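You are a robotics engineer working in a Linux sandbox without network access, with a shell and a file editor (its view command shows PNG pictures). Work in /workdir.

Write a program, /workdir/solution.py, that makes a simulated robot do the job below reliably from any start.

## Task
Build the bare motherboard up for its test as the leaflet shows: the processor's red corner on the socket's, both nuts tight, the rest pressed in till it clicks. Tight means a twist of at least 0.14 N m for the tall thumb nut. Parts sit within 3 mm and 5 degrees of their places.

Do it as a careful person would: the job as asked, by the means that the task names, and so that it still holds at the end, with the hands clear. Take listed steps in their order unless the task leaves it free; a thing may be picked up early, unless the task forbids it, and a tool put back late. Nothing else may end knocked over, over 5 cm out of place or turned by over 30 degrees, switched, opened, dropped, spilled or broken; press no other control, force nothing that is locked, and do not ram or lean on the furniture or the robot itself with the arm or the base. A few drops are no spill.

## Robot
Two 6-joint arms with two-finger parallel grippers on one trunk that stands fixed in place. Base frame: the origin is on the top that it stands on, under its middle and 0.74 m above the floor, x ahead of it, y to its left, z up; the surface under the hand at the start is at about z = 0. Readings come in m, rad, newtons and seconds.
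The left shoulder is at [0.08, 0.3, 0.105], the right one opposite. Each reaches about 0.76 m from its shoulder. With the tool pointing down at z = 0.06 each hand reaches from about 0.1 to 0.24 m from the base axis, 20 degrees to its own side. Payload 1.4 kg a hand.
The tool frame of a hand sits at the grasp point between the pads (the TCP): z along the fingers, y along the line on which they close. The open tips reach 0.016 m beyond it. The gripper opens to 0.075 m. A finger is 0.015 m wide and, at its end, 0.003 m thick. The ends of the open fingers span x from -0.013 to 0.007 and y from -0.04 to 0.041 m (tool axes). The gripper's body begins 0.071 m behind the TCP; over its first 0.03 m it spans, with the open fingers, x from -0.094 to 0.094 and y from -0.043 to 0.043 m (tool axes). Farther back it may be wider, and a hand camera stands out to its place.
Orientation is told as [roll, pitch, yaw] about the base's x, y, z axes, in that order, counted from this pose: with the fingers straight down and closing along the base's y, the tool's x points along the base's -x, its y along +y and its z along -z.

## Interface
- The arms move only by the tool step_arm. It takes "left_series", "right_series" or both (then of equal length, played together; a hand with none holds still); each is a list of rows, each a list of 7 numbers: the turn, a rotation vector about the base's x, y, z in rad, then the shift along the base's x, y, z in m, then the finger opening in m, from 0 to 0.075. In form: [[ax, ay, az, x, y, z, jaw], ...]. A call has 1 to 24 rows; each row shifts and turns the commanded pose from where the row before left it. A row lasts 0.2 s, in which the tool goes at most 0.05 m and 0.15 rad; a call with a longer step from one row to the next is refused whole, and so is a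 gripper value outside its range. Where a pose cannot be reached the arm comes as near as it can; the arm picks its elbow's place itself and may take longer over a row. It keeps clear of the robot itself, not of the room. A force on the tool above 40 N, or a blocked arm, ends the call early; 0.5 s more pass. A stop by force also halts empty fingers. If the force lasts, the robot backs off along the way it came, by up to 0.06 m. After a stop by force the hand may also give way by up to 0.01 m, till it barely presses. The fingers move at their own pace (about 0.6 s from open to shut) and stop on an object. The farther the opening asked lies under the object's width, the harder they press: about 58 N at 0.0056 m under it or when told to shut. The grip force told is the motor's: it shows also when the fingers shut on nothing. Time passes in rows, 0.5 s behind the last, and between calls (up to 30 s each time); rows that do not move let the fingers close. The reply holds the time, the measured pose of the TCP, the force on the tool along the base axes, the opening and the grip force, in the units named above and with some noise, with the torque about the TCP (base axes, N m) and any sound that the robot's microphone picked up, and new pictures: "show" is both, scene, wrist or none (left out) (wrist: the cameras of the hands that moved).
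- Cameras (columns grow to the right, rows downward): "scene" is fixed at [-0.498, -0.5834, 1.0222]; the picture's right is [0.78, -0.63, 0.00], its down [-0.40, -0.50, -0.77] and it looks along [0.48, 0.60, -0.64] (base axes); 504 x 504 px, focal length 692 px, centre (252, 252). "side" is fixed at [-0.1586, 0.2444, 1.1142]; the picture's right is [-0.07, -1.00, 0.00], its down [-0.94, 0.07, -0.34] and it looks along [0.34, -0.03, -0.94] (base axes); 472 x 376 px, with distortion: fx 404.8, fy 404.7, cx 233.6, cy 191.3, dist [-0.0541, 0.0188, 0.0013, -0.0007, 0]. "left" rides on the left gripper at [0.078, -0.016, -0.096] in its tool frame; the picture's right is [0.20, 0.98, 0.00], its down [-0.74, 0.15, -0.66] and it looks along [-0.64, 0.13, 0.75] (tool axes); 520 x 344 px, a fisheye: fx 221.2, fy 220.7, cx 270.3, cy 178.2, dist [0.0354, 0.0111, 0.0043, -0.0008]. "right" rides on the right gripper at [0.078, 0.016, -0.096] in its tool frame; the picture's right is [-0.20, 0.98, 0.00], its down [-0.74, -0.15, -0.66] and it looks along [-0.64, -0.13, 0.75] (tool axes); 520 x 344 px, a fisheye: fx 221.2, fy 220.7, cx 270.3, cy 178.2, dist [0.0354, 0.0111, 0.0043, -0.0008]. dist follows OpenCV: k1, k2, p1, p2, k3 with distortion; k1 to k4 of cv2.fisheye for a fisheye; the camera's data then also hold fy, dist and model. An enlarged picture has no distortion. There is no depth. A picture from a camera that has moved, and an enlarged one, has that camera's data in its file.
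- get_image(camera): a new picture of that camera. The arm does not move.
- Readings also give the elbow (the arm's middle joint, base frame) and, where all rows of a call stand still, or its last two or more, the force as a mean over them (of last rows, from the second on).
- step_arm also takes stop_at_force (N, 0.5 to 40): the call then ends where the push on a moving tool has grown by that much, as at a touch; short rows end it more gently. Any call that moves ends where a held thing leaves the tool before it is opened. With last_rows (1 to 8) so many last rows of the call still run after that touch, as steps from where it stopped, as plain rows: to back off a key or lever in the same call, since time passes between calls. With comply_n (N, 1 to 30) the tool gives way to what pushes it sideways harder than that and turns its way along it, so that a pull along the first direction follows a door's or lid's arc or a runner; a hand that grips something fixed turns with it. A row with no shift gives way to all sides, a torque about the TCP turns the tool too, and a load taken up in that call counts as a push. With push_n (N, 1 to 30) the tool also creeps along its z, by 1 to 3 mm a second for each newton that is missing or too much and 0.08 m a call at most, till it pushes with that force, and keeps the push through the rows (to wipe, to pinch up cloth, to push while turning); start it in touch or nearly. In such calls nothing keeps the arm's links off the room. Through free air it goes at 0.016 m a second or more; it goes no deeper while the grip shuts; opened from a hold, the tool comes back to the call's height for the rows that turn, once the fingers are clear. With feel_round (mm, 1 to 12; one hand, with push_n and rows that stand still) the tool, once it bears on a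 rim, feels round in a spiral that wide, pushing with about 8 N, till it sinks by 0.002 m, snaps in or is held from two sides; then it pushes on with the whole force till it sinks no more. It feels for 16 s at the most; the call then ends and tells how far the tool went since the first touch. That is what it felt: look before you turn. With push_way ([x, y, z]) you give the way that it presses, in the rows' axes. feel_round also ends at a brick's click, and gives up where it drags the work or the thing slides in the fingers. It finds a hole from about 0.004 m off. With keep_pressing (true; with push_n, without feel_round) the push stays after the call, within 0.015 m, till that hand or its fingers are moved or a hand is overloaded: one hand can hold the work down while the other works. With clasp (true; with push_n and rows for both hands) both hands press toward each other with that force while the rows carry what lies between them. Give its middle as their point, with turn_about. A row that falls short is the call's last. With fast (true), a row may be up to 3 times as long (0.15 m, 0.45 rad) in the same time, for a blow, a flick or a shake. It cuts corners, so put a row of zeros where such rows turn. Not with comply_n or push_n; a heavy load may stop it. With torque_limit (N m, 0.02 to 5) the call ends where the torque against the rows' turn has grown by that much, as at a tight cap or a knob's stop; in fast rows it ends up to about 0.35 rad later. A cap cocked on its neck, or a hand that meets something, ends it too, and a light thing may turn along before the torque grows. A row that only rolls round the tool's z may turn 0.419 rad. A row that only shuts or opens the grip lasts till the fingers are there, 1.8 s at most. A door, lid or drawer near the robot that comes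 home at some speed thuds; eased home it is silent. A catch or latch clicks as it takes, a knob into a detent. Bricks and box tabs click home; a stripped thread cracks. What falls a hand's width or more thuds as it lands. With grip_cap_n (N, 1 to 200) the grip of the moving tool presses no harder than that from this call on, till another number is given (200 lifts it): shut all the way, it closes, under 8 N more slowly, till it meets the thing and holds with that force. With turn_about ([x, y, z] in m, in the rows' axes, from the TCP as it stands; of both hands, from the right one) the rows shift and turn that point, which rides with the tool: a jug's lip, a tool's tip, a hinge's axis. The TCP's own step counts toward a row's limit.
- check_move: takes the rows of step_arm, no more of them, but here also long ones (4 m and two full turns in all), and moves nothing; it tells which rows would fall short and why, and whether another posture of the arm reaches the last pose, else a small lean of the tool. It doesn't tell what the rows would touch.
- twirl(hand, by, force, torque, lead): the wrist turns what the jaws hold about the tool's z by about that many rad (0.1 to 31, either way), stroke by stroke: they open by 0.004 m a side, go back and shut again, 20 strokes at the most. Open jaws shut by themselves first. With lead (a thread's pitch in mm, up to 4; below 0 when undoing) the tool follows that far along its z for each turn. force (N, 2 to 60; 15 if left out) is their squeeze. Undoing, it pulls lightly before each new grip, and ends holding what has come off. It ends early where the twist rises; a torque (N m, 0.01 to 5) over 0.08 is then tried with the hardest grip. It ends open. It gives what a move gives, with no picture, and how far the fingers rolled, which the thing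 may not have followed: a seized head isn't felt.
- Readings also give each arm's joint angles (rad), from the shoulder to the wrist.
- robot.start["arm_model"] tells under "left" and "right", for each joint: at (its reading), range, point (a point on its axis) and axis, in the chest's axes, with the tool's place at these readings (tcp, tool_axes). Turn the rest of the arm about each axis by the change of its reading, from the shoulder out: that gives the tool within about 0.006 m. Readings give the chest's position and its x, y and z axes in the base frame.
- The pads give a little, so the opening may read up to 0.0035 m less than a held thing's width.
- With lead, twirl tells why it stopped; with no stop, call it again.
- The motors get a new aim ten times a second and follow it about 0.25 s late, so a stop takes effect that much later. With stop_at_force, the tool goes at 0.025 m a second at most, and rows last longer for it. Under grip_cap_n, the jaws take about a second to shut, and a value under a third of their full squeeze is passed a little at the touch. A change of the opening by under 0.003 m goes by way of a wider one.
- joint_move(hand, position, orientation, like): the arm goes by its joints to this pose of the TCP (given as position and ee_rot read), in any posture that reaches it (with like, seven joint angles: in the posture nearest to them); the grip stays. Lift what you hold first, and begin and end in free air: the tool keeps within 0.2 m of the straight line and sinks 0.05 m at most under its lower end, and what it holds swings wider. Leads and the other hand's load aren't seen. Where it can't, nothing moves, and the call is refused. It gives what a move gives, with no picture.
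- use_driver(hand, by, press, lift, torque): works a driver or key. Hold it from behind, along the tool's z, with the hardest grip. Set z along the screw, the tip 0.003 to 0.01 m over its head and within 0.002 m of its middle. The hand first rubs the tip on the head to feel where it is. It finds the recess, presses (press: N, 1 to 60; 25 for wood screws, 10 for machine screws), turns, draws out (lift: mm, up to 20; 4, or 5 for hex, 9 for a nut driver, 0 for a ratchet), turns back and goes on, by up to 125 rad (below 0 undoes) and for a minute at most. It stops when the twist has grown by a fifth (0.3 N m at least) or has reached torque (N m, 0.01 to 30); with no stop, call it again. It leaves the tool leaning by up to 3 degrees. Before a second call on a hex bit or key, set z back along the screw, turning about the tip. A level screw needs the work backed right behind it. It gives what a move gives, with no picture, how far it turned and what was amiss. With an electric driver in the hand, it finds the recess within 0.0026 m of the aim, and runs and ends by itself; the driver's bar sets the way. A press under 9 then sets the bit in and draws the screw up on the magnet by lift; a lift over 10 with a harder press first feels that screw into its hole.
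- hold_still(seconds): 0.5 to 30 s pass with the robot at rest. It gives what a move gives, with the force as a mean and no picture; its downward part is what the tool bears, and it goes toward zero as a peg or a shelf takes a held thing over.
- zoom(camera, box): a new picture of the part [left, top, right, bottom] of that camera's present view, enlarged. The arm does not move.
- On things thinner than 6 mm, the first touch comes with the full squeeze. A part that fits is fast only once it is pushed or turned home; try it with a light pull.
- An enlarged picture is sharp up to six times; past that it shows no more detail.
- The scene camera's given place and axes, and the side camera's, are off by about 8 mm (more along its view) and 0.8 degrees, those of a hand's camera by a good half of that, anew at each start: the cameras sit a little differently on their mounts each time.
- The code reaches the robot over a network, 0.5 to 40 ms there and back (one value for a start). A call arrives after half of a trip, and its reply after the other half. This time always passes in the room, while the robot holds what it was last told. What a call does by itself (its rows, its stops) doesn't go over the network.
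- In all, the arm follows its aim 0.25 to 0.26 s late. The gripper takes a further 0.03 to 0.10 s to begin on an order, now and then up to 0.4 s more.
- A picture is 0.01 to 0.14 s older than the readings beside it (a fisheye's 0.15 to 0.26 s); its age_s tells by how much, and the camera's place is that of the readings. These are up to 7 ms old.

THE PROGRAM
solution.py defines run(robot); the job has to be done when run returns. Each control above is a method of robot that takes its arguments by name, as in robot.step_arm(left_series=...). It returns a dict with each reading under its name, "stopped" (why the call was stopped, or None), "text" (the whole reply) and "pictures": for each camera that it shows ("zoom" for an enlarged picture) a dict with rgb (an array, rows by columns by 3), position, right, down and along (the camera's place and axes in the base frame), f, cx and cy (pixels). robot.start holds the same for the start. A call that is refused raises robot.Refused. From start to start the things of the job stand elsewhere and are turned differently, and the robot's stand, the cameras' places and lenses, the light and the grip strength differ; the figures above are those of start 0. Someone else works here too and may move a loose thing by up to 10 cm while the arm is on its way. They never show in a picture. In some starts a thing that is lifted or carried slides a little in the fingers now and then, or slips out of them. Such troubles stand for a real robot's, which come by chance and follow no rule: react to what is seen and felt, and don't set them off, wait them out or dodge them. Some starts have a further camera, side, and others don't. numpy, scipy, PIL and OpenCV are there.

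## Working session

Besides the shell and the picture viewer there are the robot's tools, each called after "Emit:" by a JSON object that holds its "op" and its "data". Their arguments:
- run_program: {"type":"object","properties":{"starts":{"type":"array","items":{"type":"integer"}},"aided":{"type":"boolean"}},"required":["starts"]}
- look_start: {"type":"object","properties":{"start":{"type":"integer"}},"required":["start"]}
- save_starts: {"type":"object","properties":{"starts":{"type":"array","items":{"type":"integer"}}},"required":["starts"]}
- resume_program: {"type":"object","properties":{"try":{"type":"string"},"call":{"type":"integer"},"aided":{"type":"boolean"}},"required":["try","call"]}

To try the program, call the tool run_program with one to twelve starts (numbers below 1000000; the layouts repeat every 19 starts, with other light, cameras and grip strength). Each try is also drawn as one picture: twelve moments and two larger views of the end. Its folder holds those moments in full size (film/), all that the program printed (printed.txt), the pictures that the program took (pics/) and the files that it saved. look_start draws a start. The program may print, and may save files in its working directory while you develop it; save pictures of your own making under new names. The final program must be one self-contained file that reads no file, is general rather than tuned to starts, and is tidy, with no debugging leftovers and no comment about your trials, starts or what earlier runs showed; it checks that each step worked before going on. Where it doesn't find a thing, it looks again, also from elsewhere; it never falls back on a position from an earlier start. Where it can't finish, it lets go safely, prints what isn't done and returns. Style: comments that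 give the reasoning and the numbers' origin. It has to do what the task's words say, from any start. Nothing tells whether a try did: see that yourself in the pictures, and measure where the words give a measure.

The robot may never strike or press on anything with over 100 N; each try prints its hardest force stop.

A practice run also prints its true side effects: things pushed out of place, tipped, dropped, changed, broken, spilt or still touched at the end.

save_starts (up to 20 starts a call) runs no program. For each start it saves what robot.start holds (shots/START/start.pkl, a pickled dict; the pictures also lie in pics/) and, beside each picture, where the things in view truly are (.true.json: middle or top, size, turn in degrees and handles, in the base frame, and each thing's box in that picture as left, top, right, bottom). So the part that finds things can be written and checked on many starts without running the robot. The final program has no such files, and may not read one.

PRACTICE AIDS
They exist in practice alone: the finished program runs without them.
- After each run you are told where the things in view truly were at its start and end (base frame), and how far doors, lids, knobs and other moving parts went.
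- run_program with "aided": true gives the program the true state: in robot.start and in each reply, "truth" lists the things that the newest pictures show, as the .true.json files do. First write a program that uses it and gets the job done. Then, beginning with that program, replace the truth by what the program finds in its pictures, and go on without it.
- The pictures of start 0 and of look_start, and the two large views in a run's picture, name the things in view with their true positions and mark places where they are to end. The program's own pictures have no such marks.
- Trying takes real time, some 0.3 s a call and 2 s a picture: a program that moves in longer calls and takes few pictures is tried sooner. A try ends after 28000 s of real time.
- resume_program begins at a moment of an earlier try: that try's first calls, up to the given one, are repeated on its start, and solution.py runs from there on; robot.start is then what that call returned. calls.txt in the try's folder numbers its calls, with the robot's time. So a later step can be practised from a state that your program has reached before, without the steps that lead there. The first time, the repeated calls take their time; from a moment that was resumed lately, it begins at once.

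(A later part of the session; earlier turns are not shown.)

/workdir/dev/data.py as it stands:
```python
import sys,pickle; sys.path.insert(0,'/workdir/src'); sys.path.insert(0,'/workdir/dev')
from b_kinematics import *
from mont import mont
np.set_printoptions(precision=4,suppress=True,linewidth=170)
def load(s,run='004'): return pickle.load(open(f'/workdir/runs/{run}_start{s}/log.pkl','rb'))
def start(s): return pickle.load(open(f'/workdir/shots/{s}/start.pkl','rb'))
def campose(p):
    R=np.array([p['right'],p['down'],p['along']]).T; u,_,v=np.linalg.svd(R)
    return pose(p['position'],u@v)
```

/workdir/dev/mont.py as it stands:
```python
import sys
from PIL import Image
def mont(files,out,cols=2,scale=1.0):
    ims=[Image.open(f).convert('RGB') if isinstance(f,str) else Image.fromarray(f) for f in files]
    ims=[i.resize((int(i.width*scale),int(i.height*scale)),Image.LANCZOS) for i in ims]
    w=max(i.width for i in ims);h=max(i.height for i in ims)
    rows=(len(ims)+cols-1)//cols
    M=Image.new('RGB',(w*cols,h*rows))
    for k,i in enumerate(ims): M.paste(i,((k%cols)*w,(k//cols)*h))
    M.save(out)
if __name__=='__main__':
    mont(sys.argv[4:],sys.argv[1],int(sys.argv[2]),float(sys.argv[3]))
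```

Emit:
{"op": "run_program", "data": {"starts": [7,11,4,9,13,26], "aided": true}}

```text
start 7: the program ran to its end; ended at 30 s after 37 calls; force stops 0; side effects: none; picture: runs/005_start7/film.png
truly, at the start (base frame, m): test processor middle [0.165, -0.253, 0.027], turned -90.0 degrees; socket frame middle [0.233, -0.343, 0.023], turned -90.0 degrees; heat sink cooler middle [0.31, -0.343, 0.028], turned -90.0 degrees; tall thumb nut middle [0.093, -0.161, 0.019], turned 119.0 degrees; tall thumb nut middle [0.148, -0.142, 0.031], turned 14.0 degrees; clip-on fan middle [0.39, -0.424, 0.016], turned 89.0 degrees; silver memory stick middle [0.419, -0.32, 0.031], turned -90.0 degrees; silver memory stick middle [0.377, -0.32, 0.031], turned -90.0 degrees; graphics card middle [0.3, 0.261, 0.022], turned 106.0 degrees; network card middle [0.42, -0.156, 0.016], turned -106.0 degrees; square heat sink middle [0.252, 0.104, 0.021], turned 60.0 degrees; long heat sink middle [0.162, 0.104, 0.023], turned -143.0 degrees; boot stick middle [0.395, 0.097, 0.035], turned -90.0 degrees; buzzer middle [0.176, 0.222, 0.024], turned -159.0 degrees; start button plug middle [0.43, 0.118, 0.025], turned 10.0 degrees; motherboard leaflet middle [0.561, -0.084, 0.133], turned -90.0 degrees
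truly, at the end (base frame, m): test processor middle [0.165, -0.253, 0.027], turned -90.0 degrees; socket frame middle [0.233, -0.343, 0.023], turned -90.0 degrees; heat sink cooler middle [0.31, -0.343, 0.028], turned -90.0 degrees; tall thumb nut middle [0.093, -0.161, 0.019], turned 119.0 degrees; tall thumb nut middle [0.148, -0.142, 0.031], turned 14.0 degrees; clip-on fan middle [0.39, -0.424, 0.016], turned 89.0 degrees; silver memory stick middle [0.419, -0.32, 0.031], turned -90.0 degrees; silver memory stick middle [0.377, -0.32, 0.031], turned -90.0 degrees; graphics card middle [0.3, 0.261, 0.022], turned 106.0 degrees; network card middle [0.42, -0.156, 0.016], turned -106.0 degrees; square heat sink middle [0.252, 0.104, 0.021], turned 60.0 degrees; long heat sink middle [0.162, 0.104, 0.023], turned -143.0 degrees; boot stick middle [0.395, 0.097, 0.035], turned -90.0 degrees; buzzer middle [0.176, 0.222, 0.024], turned -159.0 degrees; start button plug middle [0.43, 0.118, 0.025], turned 10.0 degrees; test stand motherboard middle [0.28, -0.075, 0.034], turned -90.0 degrees

start 11: the program ran to its end; ended at 62 s after 59 calls; force stops 0; side effects: none; picture: runs/005_start11/film.png
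truly, at the start (base frame, m): test processor middle [0.215, -0.203, 0.027], turned -90.0 degrees; socket frame middle [0.283, -0.293, 0.023], turned -90.0 degrees; heat sink cooler middle [0.36, -0.293, 0.028], turned -90.0 degrees; tall thumb nut middle [0.487, -0.039, 0.031], turned 47.0 degrees; tall thumb nut middle [0.393, -0.171, 0.031], turned -40.0 degrees; clip-on fan middle [0.157, -0.153, 0.015], turned 121.0 degrees; silver memory stick middle [0.469, -0.27, 0.031], turned -90.0 degrees; silver memory stick middle [0.427, -0.27, 0.031], turned -90.0 degrees; graphics card middle [0.342, 0.353, 0.012], turned -103.0 degrees; network card middle [0.203, 0.352, 0.005], turned -169.0 degrees; square heat sink middle [0.523, 0.226, 0.009], turned 38.0 degrees; long heat sink middle [0.161, 0.228, 0.011], turned -77.0 degrees; boot stick middle [0.445, 0.147, 0.035], turned -90.0 degrees; buzzer middle [0.349, -0.167, 0.024], turned -2.0 degrees; start button plug middle [0.433, 0.347, 0.013], turned 144.0 degrees; blue staff t-shirt middle [0.327, -0.515, 0.044], its own corners (two of the hem, then the upper outer ends) [[0.233, -0.523, 0.003], [0.337, -0.497, 0.002], [0.246, -0.644, 0.012], [0.258, -0.456, 0.001]], the middle of its top edge [0.437, -0.547, 0.005], 12% lying open
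truly, at the end (base frame, m): test processor middle [0.215, -0.203, 0.027], turned -90.0 degrees; socket frame middle [0.283, -0.293, 0.023], turned -90.0 degrees; heat sink cooler middle [0.36, -0.293, 0.028], turned -90.0 degrees; tall thumb nut middle [0.487, -0.039, 0.031], turned 47.0 degrees; tall thumb nut middle [0.393, -0.171, 0.031], turned -40.0 degrees; clip-on fan middle [0.157, -0.153, 0.015], turned 121.0 degrees; silver memory stick middle [0.469, -0.27, 0.031], turned -90.0 degrees; silver memory stick middle [0.427, -0.27, 0.031], turned -90.0 degrees; graphics card middle [0.342, 0.353, 0.012], turned -103.0 degrees; network card middle [0.203, 0.352, 0.005], turned -169.0 degrees; square heat sink middle [0.523, 0.226, 0.009], turned 38.0 degrees; long heat sink middle [0.161, 0.228, 0.011], turned -77.0 degrees; boot stick middle [0.445, 0.147, 0.035], turned -90.0 degrees; buzzer middle [0.349, -0.167, 0.024], turned -2.0 degrees; start button plug middle [0.433, 0.347, 0.013], turned 144.0 degrees; blue staff t-shirt middle [0.327, -0.515, 0.044], its own corners (two of the hem, then the upper outer ends) [[0.233, -0.523, 0.003], [0.337, -0.497, 0.002], [0.246, -0.644, 0.012], [0.258, -0.456, 0.001]], the middle of its top edge [0.437, -0.547, 0.005], 12% lying open
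0.9999393440428606
no 7
no 11

start 4: the program ran to its end; ended at 52 s after 33 calls; force stops 0; side effects: staff tee was pushed out of place; staff tee is still touched; picture: runs/005_start4/film.png
truly, at the start (base frame, m): test processor middle [0.215, -0.003, 0.027], turned -90.0 degrees; socket frame middle [0.283, -0.093, 0.023], turned -90.0 degrees; heat sink cooler middle [0.147, -0.133, 0.016], turned -88.0 degrees; tall thumb nut middle [0.357, -0.192, 0.019], turned -128.0 degrees; tall thumb nut middle [0.149, 0.076, 0.019], turned -130.0 degrees; clip-on fan middle [0.144, -0.014, 0.014], turned 144.0 degrees; silver memory stick middle [0.469, -0.07, 0.031], turned -90.0 degrees; silver memory stick middle [0.427, -0.07, 0.031], turned -90.0 degrees; graphics card middle [0.214, 0.377, 0.018], turned 0.0 degrees; network card middle [0.331, 0.562, 0.004], turned -65.0 degrees; square heat sink middle [0.166, 0.5, 0.017], turned -140.0 degrees; long heat sink middle [0.249, 0.55, 0.011], turned -165.0 degrees; boot stick middle [0.445, 0.347, 0.035], turned -90.0 degrees; buzzer middle [0.186, 0.241, 0.024], turned 85.0 degrees; start button plug middle [0.252, 0.48, 0.025], turned -122.0 degrees; blue staff t-shirt middle [0.344, -0.326, 0.041], its own corners (two of the hem, then the upper outer ends) [[0.232, -0.323, 0.002], [0.338, -0.296, 0.002], [0.253, -0.448, 0.013], [0.257, -0.255, 0.001]], the middle of its top edge [0.439, -0.349, 0.004], 13% lying open
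truly, at the end (base frame, m): test processor middle [0.215, -0.003, 0.027], turned -90.0 degrees; socket frame middle [0.283, -0.093, 0.023], turned -90.0 degrees; heat sink cooler middle [0.147, -0.133, 0.016], turned -88.0 degrees; tall thumb nut middle [0.357, -0.192, 0.019], turned -128.0 degrees; tall thumb nut middle [0.149, 0.076, 0.019], turned -130.0 degrees; clip-on fan middle [0.144, -0.014, 0.014], turned 144.0 degrees; silver memory stick middle [0.469, -0.07, 0.031], turned -90.0 degrees; silver memory stick middle [0.427, -0.07, 0.031], turned -90.0 degrees; graphics card middle [0.214, 0.377, 0.018], turned 0.0 degrees; network card middle [0.331, 0.562, 0.004], turned -65.0 degrees; square heat sink middle [0.166, 0.5, 0.017], turned -140.0 degrees; long heat sink middle [0.249, 0.55, 0.011], turned -165.0 degrees; boot stick middle [0.445, 0.347, 0.035], turned -90.0 degrees; buzzer middle [0.186, 0.241, 0.024], turned 85.0 degrees; start button plug middle [0.252, 0.48, 0.025], turned -122.0 degrees; blue staff t-shirt middle [0.326, -0.334, 0.059], its own corners (two of the hem, then the upper outer ends) [[0.232, -0.324, 0.002], [0.334, -0.294, 0.002], [0.252, -0.447, 0.012], [0.257, -0.255, 0.001]], the middle of its top edge [0.439, -0.35, 0.004], 12% lying open

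start 9: the program ran to its end; ended at 137 s after 96 calls; force stops 0; side effects: none; picture: runs/005_start9/film.png
truly, at the start (base frame, m): test processor middle [0.215, 0.097, 0.027], turned -90.0 degrees; socket frame middle [0.283, 0.007, 0.023], turned -90.0 degrees; heat sink cooler middle [0.36, 0.007, 0.028], turned -90.0 degrees; tall thumb nut middle [0.18, 0.177, 0.031], turned 50.0 degrees; tall thumb nut middle [0.188, 0.028, 0.031], turned -28.0 degrees; clip-on fan middle [0.191, -0.044, 0.02], turned -175.0 degrees; silver memory stick middle [0.469, 0.03, 0.031], turned -90.0 degrees; silver memory stick middle [0.427, 0.03, 0.031], turned -90.0 degrees; graphics card middle [0.17, 0.553, 0.014], turned 0.0 degrees; network card middle [0.147, 0.44, 0.005], turned -98.0 degrees; square heat sink middle [0.196, 0.308, 0.021], turned -168.0 degrees; long heat sink middle [0.308, 0.639, 0.017], turned 94.0 degrees; boot stick middle [0.445, 0.447, 0.035], turned -90.0 degrees; buzzer middle [0.141, 0.33, 0.012], turned -18.0 degrees; start button plug middle [0.492, 0.47, 0.025], turned 90.0 degrees; test stand motherboard middle [0.33, 0.275, 0.034], turned -90.0 degrees
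truly, at the end (base frame, m): test processor middle [0.215, 0.097, 0.027], turned -90.0 degrees; socket frame middle [0.283, 0.007, 0.023], turned -90.0 degrees; heat sink cooler middle [0.36, 0.007, 0.028], turned -90.0 degrees; tall thumb nut middle [0.18, 0.177, 0.031], turned 50.0 degrees; tall thumb nut middle [0.188, 0.028, 0.031], turned -28.0 degrees; clip-on fan middle [0.191, -0.044, 0.02], turned -175.0 degrees; silver memory stick middle [0.469, 0.03, 0.031], turned -90.0 degrees; silver memory stick middle [0.427, 0.03, 0.031], turned -90.0 degrees; graphics card middle [0.17, 0.553, 0.014], turned 0.0 degrees; network card middle [0.147, 0.44, 0.005], turned -98.0 degrees; square heat sink middle [0.196, 0.308, 0.021], turned -168.0 degrees; long heat sink middle [0.308, 0.639, 0.017], turned 94.0 degrees; boot stick middle [0.445, 0.447, 0.035], turned -90.0 degrees; buzzer middle [0.141, 0.33, 0.012], turned -18.0 degrees; start button plug middle [0.492, 0.47, 0.025], turned 90.0 degrees; blue staff t-shirt middle [0.327, -0.215, 0.044], its own corners (two of the hem, then the upper outer ends) [[0.233, -0.223, 0.003], [0.337, -0.197, 0.002], [0.246, -0.344, 0.012], [0.258, -0.156, 0.001]], the middle of its top edge [0.437, -0.247, 0.005], 12% lying open

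start 13: the program ran to its end; ended at 119 s after 94 calls; force stops 0; side effects: none; picture: runs/005_start13/film.png
truly, at the start (base frame, m): test processor middle [0.215, -0.203, 0.027], turned -90.0 degrees; socket frame middle [0.283, -0.293, 0.023], turned -90.0 degrees; heat sink cooler middle [0.36, -0.293, 0.028], turned -90.0 degrees; tall thumb nut middle [0.156, -0.047, 0.019], turned 88.0 degrees; tall thumb nut middle [0.506, -0.319, 0.019], turned 174.0 degrees; clip-on fan middle [0.146, -0.342, 0.008], turned -172.0 degrees; silver memory stick middle [0.469, -0.27, 0.031], turned -90.0 degrees; silver memory stick middle [0.427, -0.27, 0.031], turned -90.0 degrees; graphics card middle [0.459, 0.341, 0.018], turned 90.0 degrees; network card middle [0.355, 0.233, 0.018], turned 37.0 degrees; square heat sink middle [0.161, 0.268, 0.015], turned 177.0 degrees; long heat sink middle [0.143, 0.097, 0.011], turned -20.0 degrees; boot stick middle [0.445, 0.147, 0.035], turned -90.0 degrees; buzzer middle [0.207, 0.309, 0.024], turned -127.0 degrees; start button plug middle [0.269, 0.136, 0.025], turned -153.0 degrees; blue staff t-shirt middle [0.327, -0.515, 0.044], its own corners (two of the hem, then the upper outer ends) [[0.233, -0.523, 0.003], [0.337, -0.497, 0.002], [0.246, -0.644, 0.012], [0.258, -0.456, 0.001]], the middle of its top edge [0.437, -0.547, 0.005], 12% lying open
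truly, at the end (base frame, m): test processor middle [0.215, -0.203, 0.027], turned -90.0 degrees; socket frame middle [0.283, -0.293, 0.023], turned -90.0 degrees; heat sink cooler middle [0.36, -0.293, 0.028], turned -90.0 degrees; tall thumb nut middle [0.156, -0.047, 0.019], turned 88.0 degrees; tall thumb nut middle [0.506, -0.319, 0.019], turned 174.0 degrees; clip-on fan middle [0.146, -0.342, 0.008], turned -172.0 degrees; silver memory stick middle [0.469, -0.27, 0.031], turned -90.0 degrees; silver memory stick middle [0.427, -0.27, 0.031], turned -90.0 degrees; graphics card middle [0.459, 0.341, 0.018], turned 90.0 degrees; network card middle [0.355, 0.233, 0.018], turned 37.0 degrees; square heat sink middle [0.161, 0.268, 0.015], turned 177.0 degrees; long heat sink middle [0.143, 0.097, 0.011], turned -20.0 degrees; boot stick middle [0.445, 0.147, 0.035], turned -90.0 degrees; buzzer middle [0.207, 0.309, 0.024], turned -127.0 degrees; start button plug middle [0.269, 0.136, 0.025], turned -153.0 degrees; blue staff t-shirt middle [0.327, -0.515, 0.044], its own corners (two of the hem, then the upper outer ends) [[0.233, -0.523, 0.003], [0.337, -0.497, 0.002], [0.246, -0.644, 0.012], [0.258, -0.456, 0.001]], the middle of its top edge [0.437, -0.547, 0.005], 12% lying open

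start 26: the program ran to its end; ended at 30 s after 37 calls; force stops 0; side effects: none; picture: runs/005_start26/film.png
truly, at the start (base frame, m): test processor middle [0.165, -0.253, 0.027], turned -90.0 degrees; socket frame middle [0.233, -0.343, 0.023], turned -90.0 degrees; heat sink cooler middle [0.31, -0.343, 0.028], turned -90.0 degrees; tall thumb nut middle [0.093, -0.161, 0.019], turned 119.0 degrees; tall thumb nut middle [0.148, -0.142, 0.031], turned 14.0 degrees; clip-on fan middle [0.39, -0.424, 0.016], turned 89.0 degrees; silver memory stick middle [0.419, -0.32, 0.031], turned -90.0 degrees; silver memory stick middle [0.377, -0.32, 0.031], turned -90.0 degrees; graphics card middle [0.3, 0.261, 0.022], turned 106.0 degrees; network card middle [0.42, -0.156, 0.016], turned -106.0 degrees; square heat sink middle [0.252, 0.104, 0.021], turned 60.0 degrees; long heat sink middle [0.162, 0.104, 0.023], turned -143.0 degrees; boot stick middle [0.395, 0.097, 0.035], turned -90.0 degrees; buzzer middle [0.176, 0.222, 0.024], turned -159.0 degrees; start button plug middle [0.43, 0.118, 0.025], turned 10.0 degrees; motherboard leaflet middle [0.561, -0.084, 0.133], turned -90.0 degrees
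truly, at the end (base frame, m): test processor middle [0.165, -0.253, 0.027], turned -90.0 degrees; socket frame middle [0.233, -0.343, 0.023], turned -90.0 degrees; heat sink cooler middle [0.31, -0.343, 0.028], turned -90.0 degrees; tall thumb nut middle [0.093, -0.161, 0.019], turned 119.0 degrees; tall thumb nut middle [0.148, -0.142, 0.031], turned 14.0 degrees; clip-on fan middle [0.39, -0.424, 0.016], turned 89.0 degrees; silver memory stick middle [0.419, -0.32, 0.031], turned -90.0 degrees; silver memory stick middle [0.377, -0.32, 0.031], turned -90.0 degrees; graphics card middle [0.3, 0.261, 0.022], turned 106.0 degrees; network card middle [0.42, -0.156, 0.016], turned -106.0 degrees; square heat sink middle [0.252, 0.104, 0.021], turned 60.0 degrees; long heat sink middle [0.162, 0.104, 0.023], turned -143.0 degrees; boot stick middle [0.395, 0.097, 0.035], turned -90.0 degrees; buzzer middle [0.176, 0.222, 0.024], turned -159.0 degrees; start button plug middle [0.43, 0.118, 0.025], turned 10.0 degrees; test stand motherboard middle [0.28, -0.075, 0.034], turned -90.0 degrees
```

View /workdir/runs/005_start4/film.png

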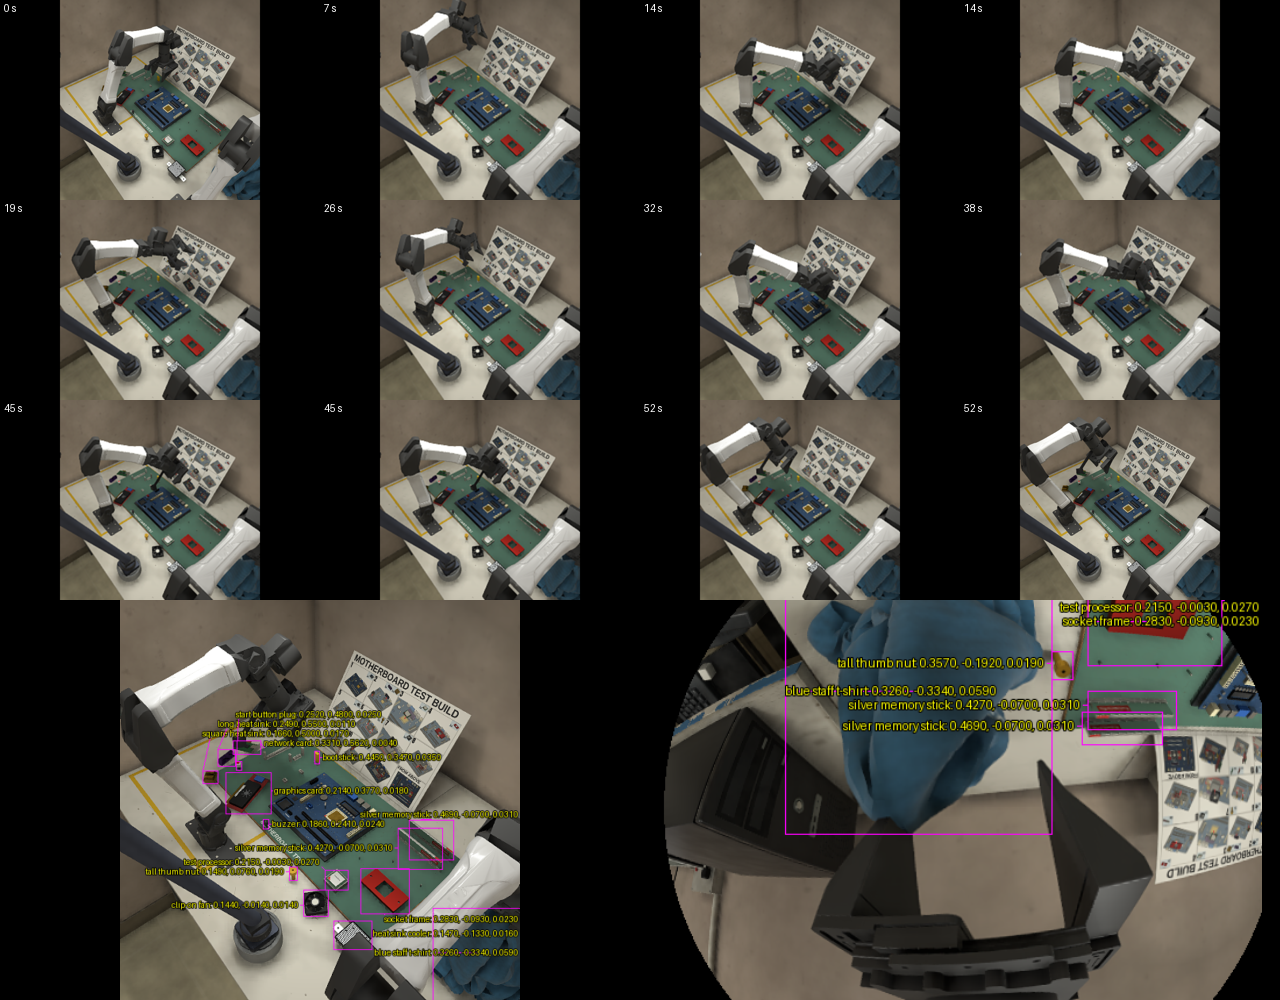

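```bash
cd /workdir; ls runs/005_start4/film; python3 - <<'E'
import sys; sys.path.insert(0,'dev')
from data import *
for s in range(19):
    d=start(s); print(s,d['right_position'],d['right_ee_rot'],d['left_position'],d['left_ee_rot'],list(d['pictures']))
mont([start(s)['pictures']['right']['rgb'] for s in (0,4,14,15,12,17,1,9)],'/tmp/m.png',2)
E
```

```text
00_0s.png
01_7s.png
02_14s.png
03_14s.png
04_19s.png
05_26s.png
06_32s.png
07_38s.png
08_45s.png
09_45s.png
10_52s.png
11_52s.png
0 [0.3981, -0.296, 0.1232] [0.007, 0.021, 0.0] [0.3974, 0.2963, 0.1168] [-0.005, 0.021, 0.0] ['scene', 'right', 'left', 'side']
1 [0.399, -0.2962, 0.1235] [0.005, 0.016, 0.002] [0.3985, 0.2966, 0.1194] [-0.005, 0.014, 0.0] ['scene', 'right', 'left', 'side']
2 [0.3959, -0.2969, 0.1232] [0.004, 0.04, -0.007] [0.3966, 0.2964, 0.1163] [-0.005, 0.024, 0.002] ['scene', 'right', 'left', 'side']
3 [0.3984, -0.2967, 0.119] [0.005, 0.033, -0.002] [0.3981, 0.2967, 0.1116] [-0.005, 0.016, 0.001] ['scene', 'right', 'left', 'side']
4 [0.3919, -0.305, 0.1211] [-0.023, 0.054, 0.017] [0.398, 0.2962, 0.1154] [-0.007, 0.015, -0.002] ['scene', 'right', 'left', 'side']
5 [0.3989, -0.2965, 0.1186] [0.004, 0.028, -0.002] [0.3941, 0.2964, 0.1162] [-0.005, 0.033, 0.002] ['scene', 'right', 'left', 'side']
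6 [0.3996, -0.2968, 0.119] [0.005, 0.026, 0.0] [0.3973, 0.2962, 0.1123] [-0.007, 0.021, 0.0] ['scene', 'right', 'left', 'side']
7 [0.3991, -0.2963, 0.1191] [0.007, 0.028, -0.003] [0.397, 0.2969, 0.1124] [-0.005, 0.021, 0.001] ['scene', 'right', 'left', 'side']
8 [0.3992, -0.2968, 0.119] [0.007, 0.028, 0.016] [0.3933, 0.2969, 0.1142] [-0.004, 0.035, 0.003] ['scene', 'right', 'left', 'side']
9 [0.4003, -0.2964, 0.1239] [0.005, 0.002, 0.0] [0.3948, 0.2965, 0.1109] [-0.007, 0.03, 0.0] ['scene', 'right', 'left', 'side']
10 [0.398, -0.2962, 0.1236] [0.006, 0.021, 0.0] [0.1889, 0.6303, 0.1152] [0.021, -0.004, 0.005] ['scene', 'right', 'left', 'side']
11 [0.3955, -0.2963, 0.1214] [0.007, 0.04, 0.0] [0.3996, 0.2964, 0.1118] [-0.005, 0.012, 0.002] ['scene', 'right', 'left', 'side']
12 [0.3986, -0.2967, 0.121] [0.006, 0.024, -0.002] [0.396, 0.2967, 0.1144] [-0.005, 0.026, 0.002] ['scene', 'right', 'left', 'side']
13 [0.3997, -0.2971, 0.1168] [0.003, 0.026, -0.001] [0.3979, 0.2961, 0.1105] [-0.009, 0.017, 0.0] ['scene', 'right', 'left', 'side']
14 [0.4003, -0.2953, 0.1196] [0.012, 0.019, 0.005] [0.1684, 0.5376, 0.1124] [0.008, 0.0, 0.0] ['scene', 'right', 'left', 'side']
15 [0.3974, -0.2966, 0.1203] [0.004, 0.033, 0.002] [0.398, 0.2962, 0.1133] [-0.009, 0.018, 0.0] ['scene', 'right', 'left', 'side']
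16 [0.3987, -0.2962, 0.1189] [0.007, 0.032, 0.002] [0.394, 0.297, 0.1129] [-0.004, 0.035, 0.002] ['scene', 'right', 'left', 'side']
17 [0.3984, -0.2963, 0.1209] [0.007, 0.024, 0.0] [0.3981, 0.2966, 0.1144] [-0.005, 0.016, 0.002] ['scene', 'right', 'left', 'side']
18 [0.3994, -0.2965, 0.1185] [0.005, 0.026, -0.001] [0.3991, 0.2963, 0.1089] [-0.005, 0.014, 0.002] ['scene', 'right', 'left', 'side']
```

View /tmp/m.png

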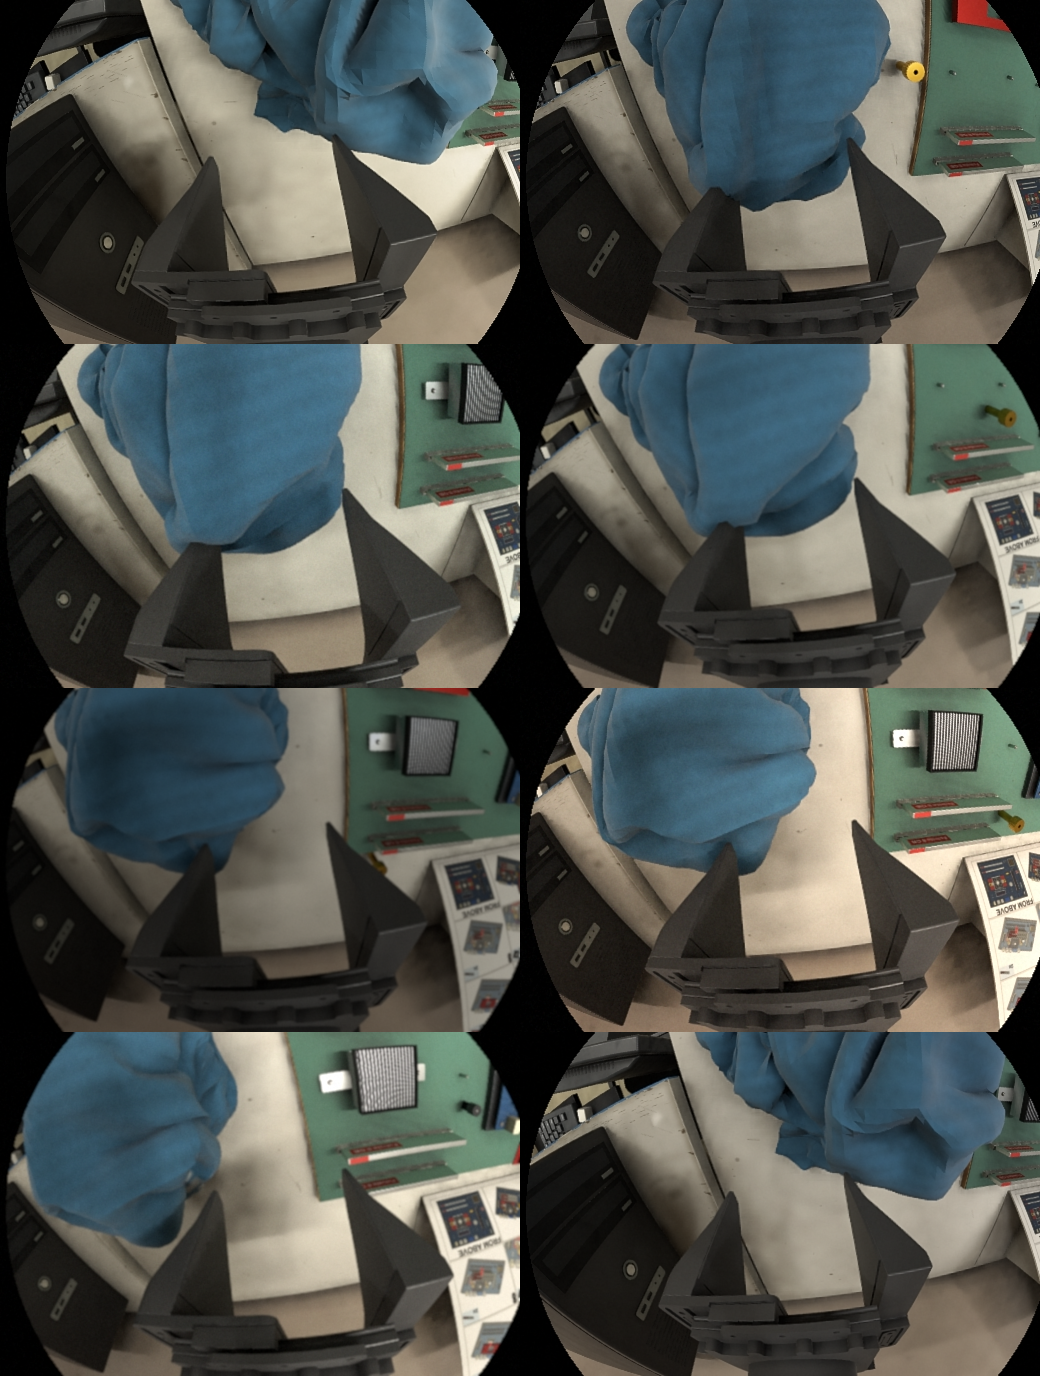

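```bash
cd /workdir
python3 - <<'E'
import sys; sys.path.insert(0,'dev')
from data import *
g=lambda im:((im/255)**.55*255).astype(np.uint8)
lg=load(11,'005')
mont([g(e['zoom']['rgb']) for e in lg if e['tag']=='hand'][:9],'/tmp/m.png',3,.9)
lg=load(7,'005')
mont([g(e['zoom']['rgb']) for e in lg if e['tag']=='fingers'][:6],'/tmp/m2.png',3,.9)
lg=load(4,'005')
mont([e['zoom']['rgb'][::-1,::-1] for e in lg if e['tag']=='leaflet'],'/tmp/m3.png',4,.8)
E
```

```text
(no output)
```

View /tmp/m.png

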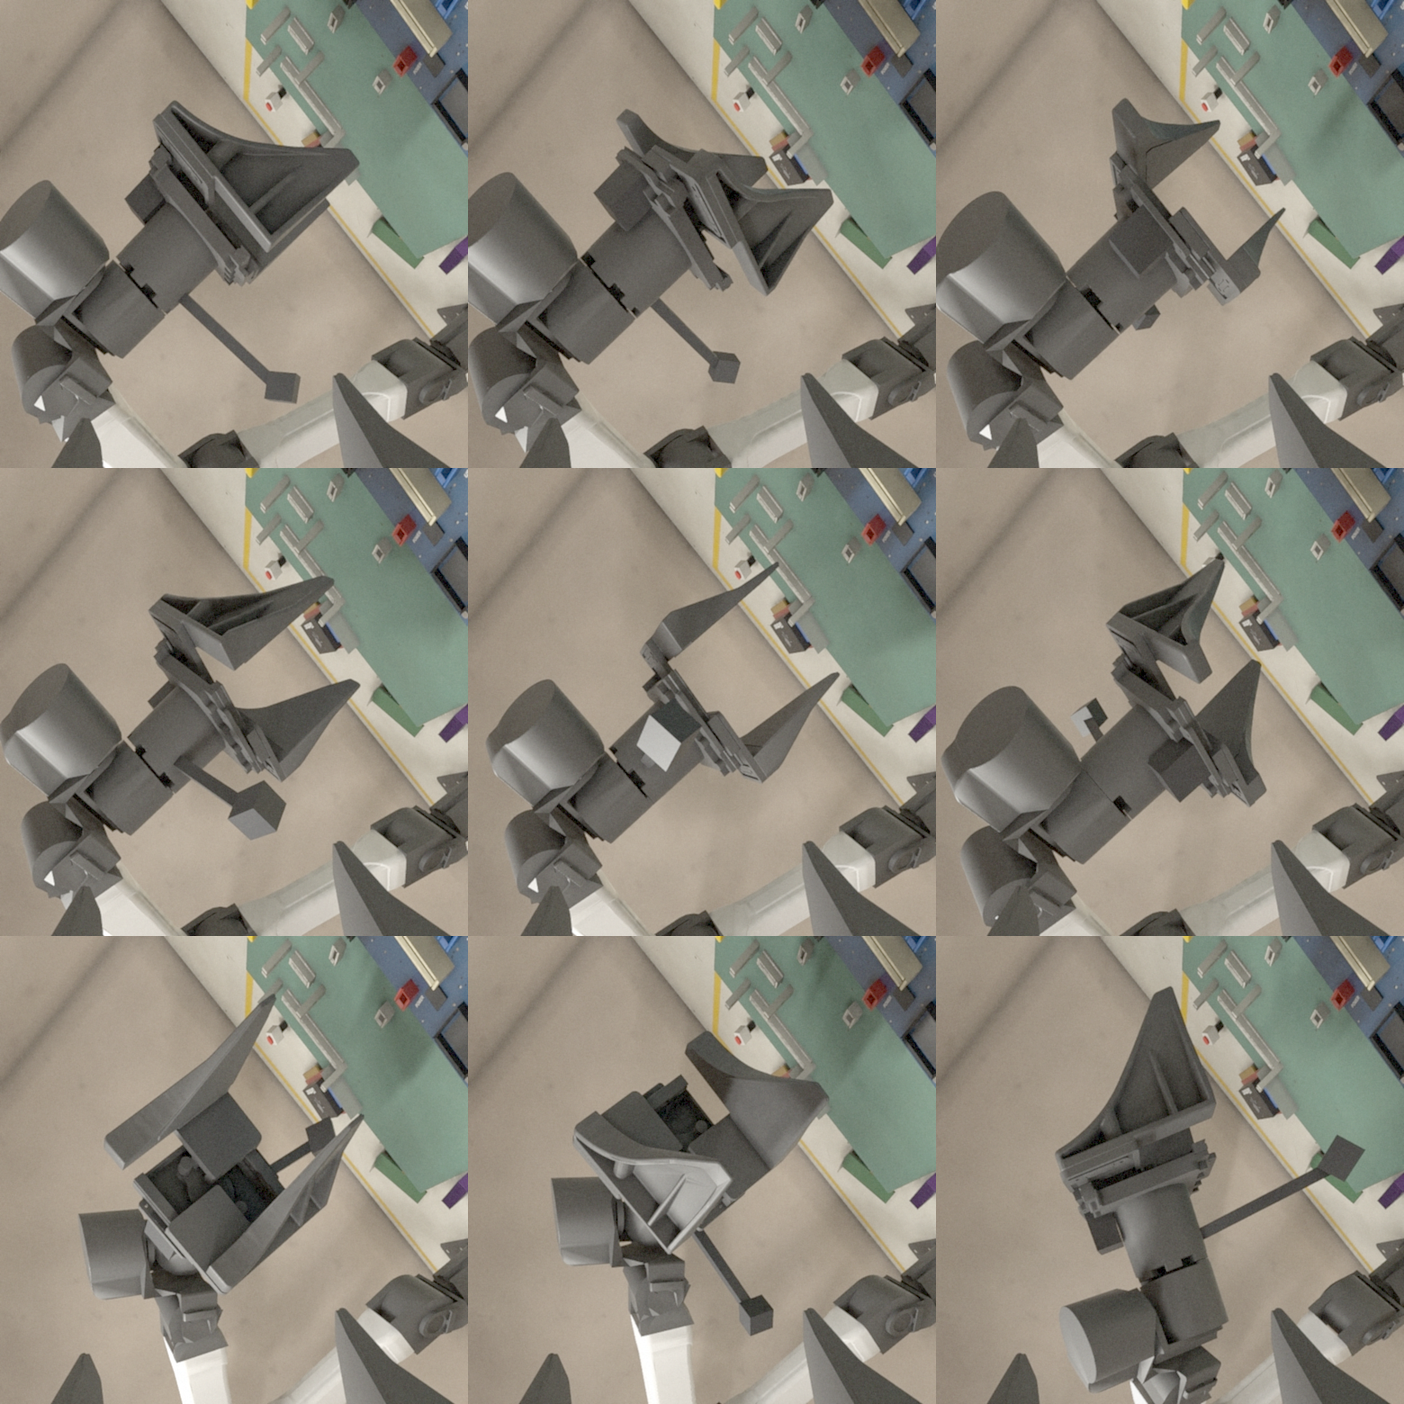

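View /tmp/m2.png

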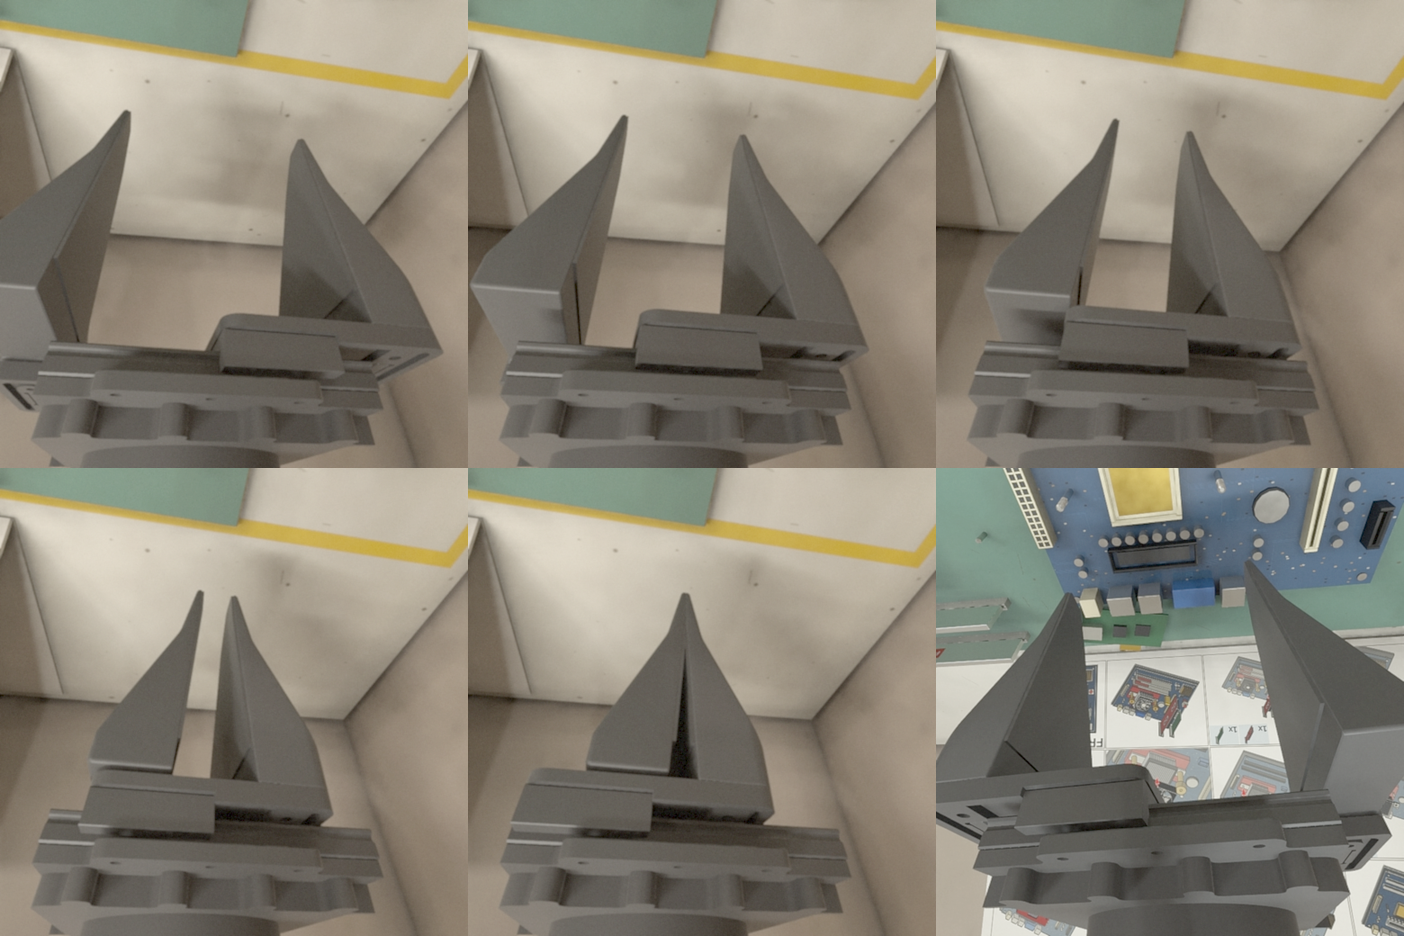

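View /tmp/m3.png

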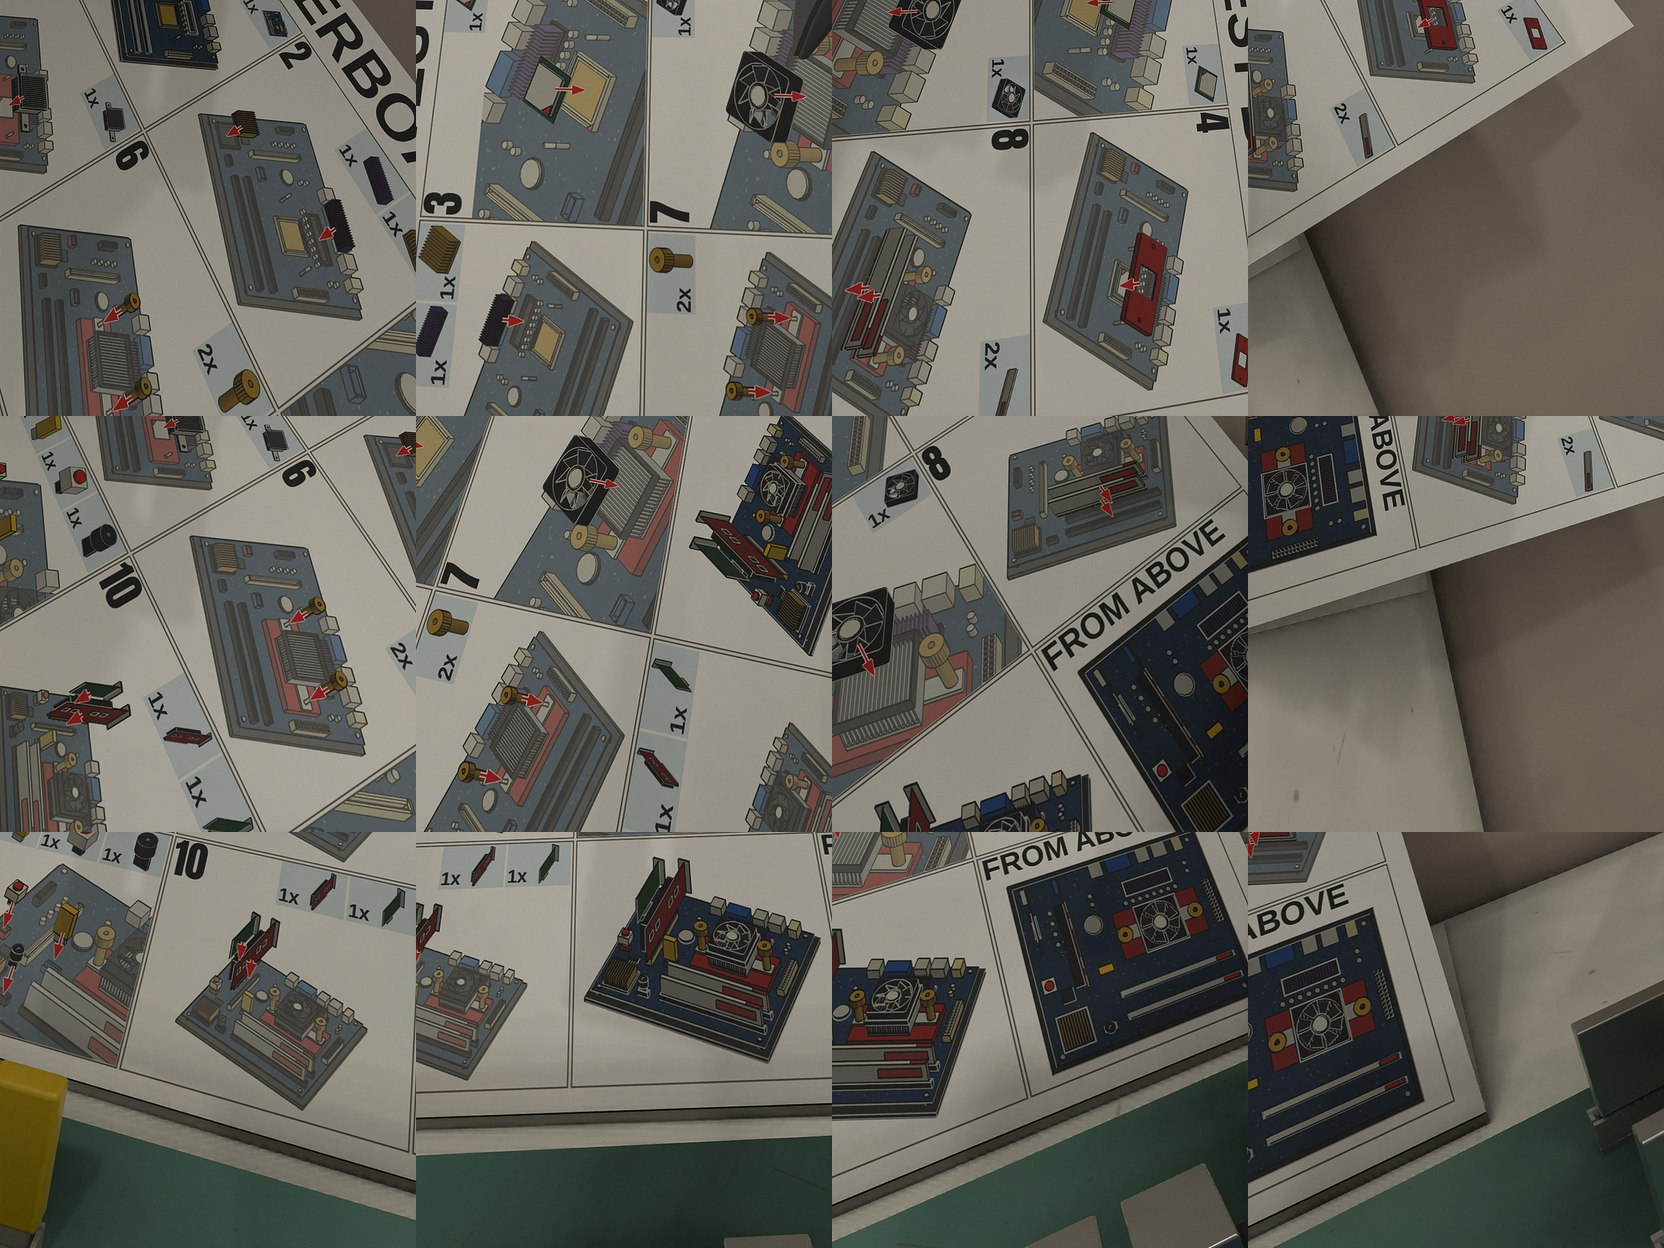

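```bash
cd /workdir
python3 - <<'E'
import sys; sys.path.insert(0,'dev')
from data import *
g=lambda im:((im/255)**.55*255).astype(np.uint8)
lg=load(11,'005')
a=[g(e['zoom']['rgb']) for e in lg if e['tag']=='handtips']
lg=load(7,'005')
b=[g(e['zoom']['rgb']) for e in lg if e['tag']=='tips']
print([(e['reading'][e['side']+'_opening'],e['reading'][e['side']+'_grasp_force']) for e in lg if e['tag']=='tips'])
mont([a[0],a[4],a[8],b[0],b[3],b[4]],'/tmp/m.png',3,1)
E
```

```text
[(0.075, 0.1), (0.05, 0.1), (0.0299, 0.0), (0.0121, 0.2), (0.0, 41.3), (0.075, 0.0), (0.05, 0.1), (0.0299, 0.1), (0.0121, 0.1), (0.0, 41.5)]
```

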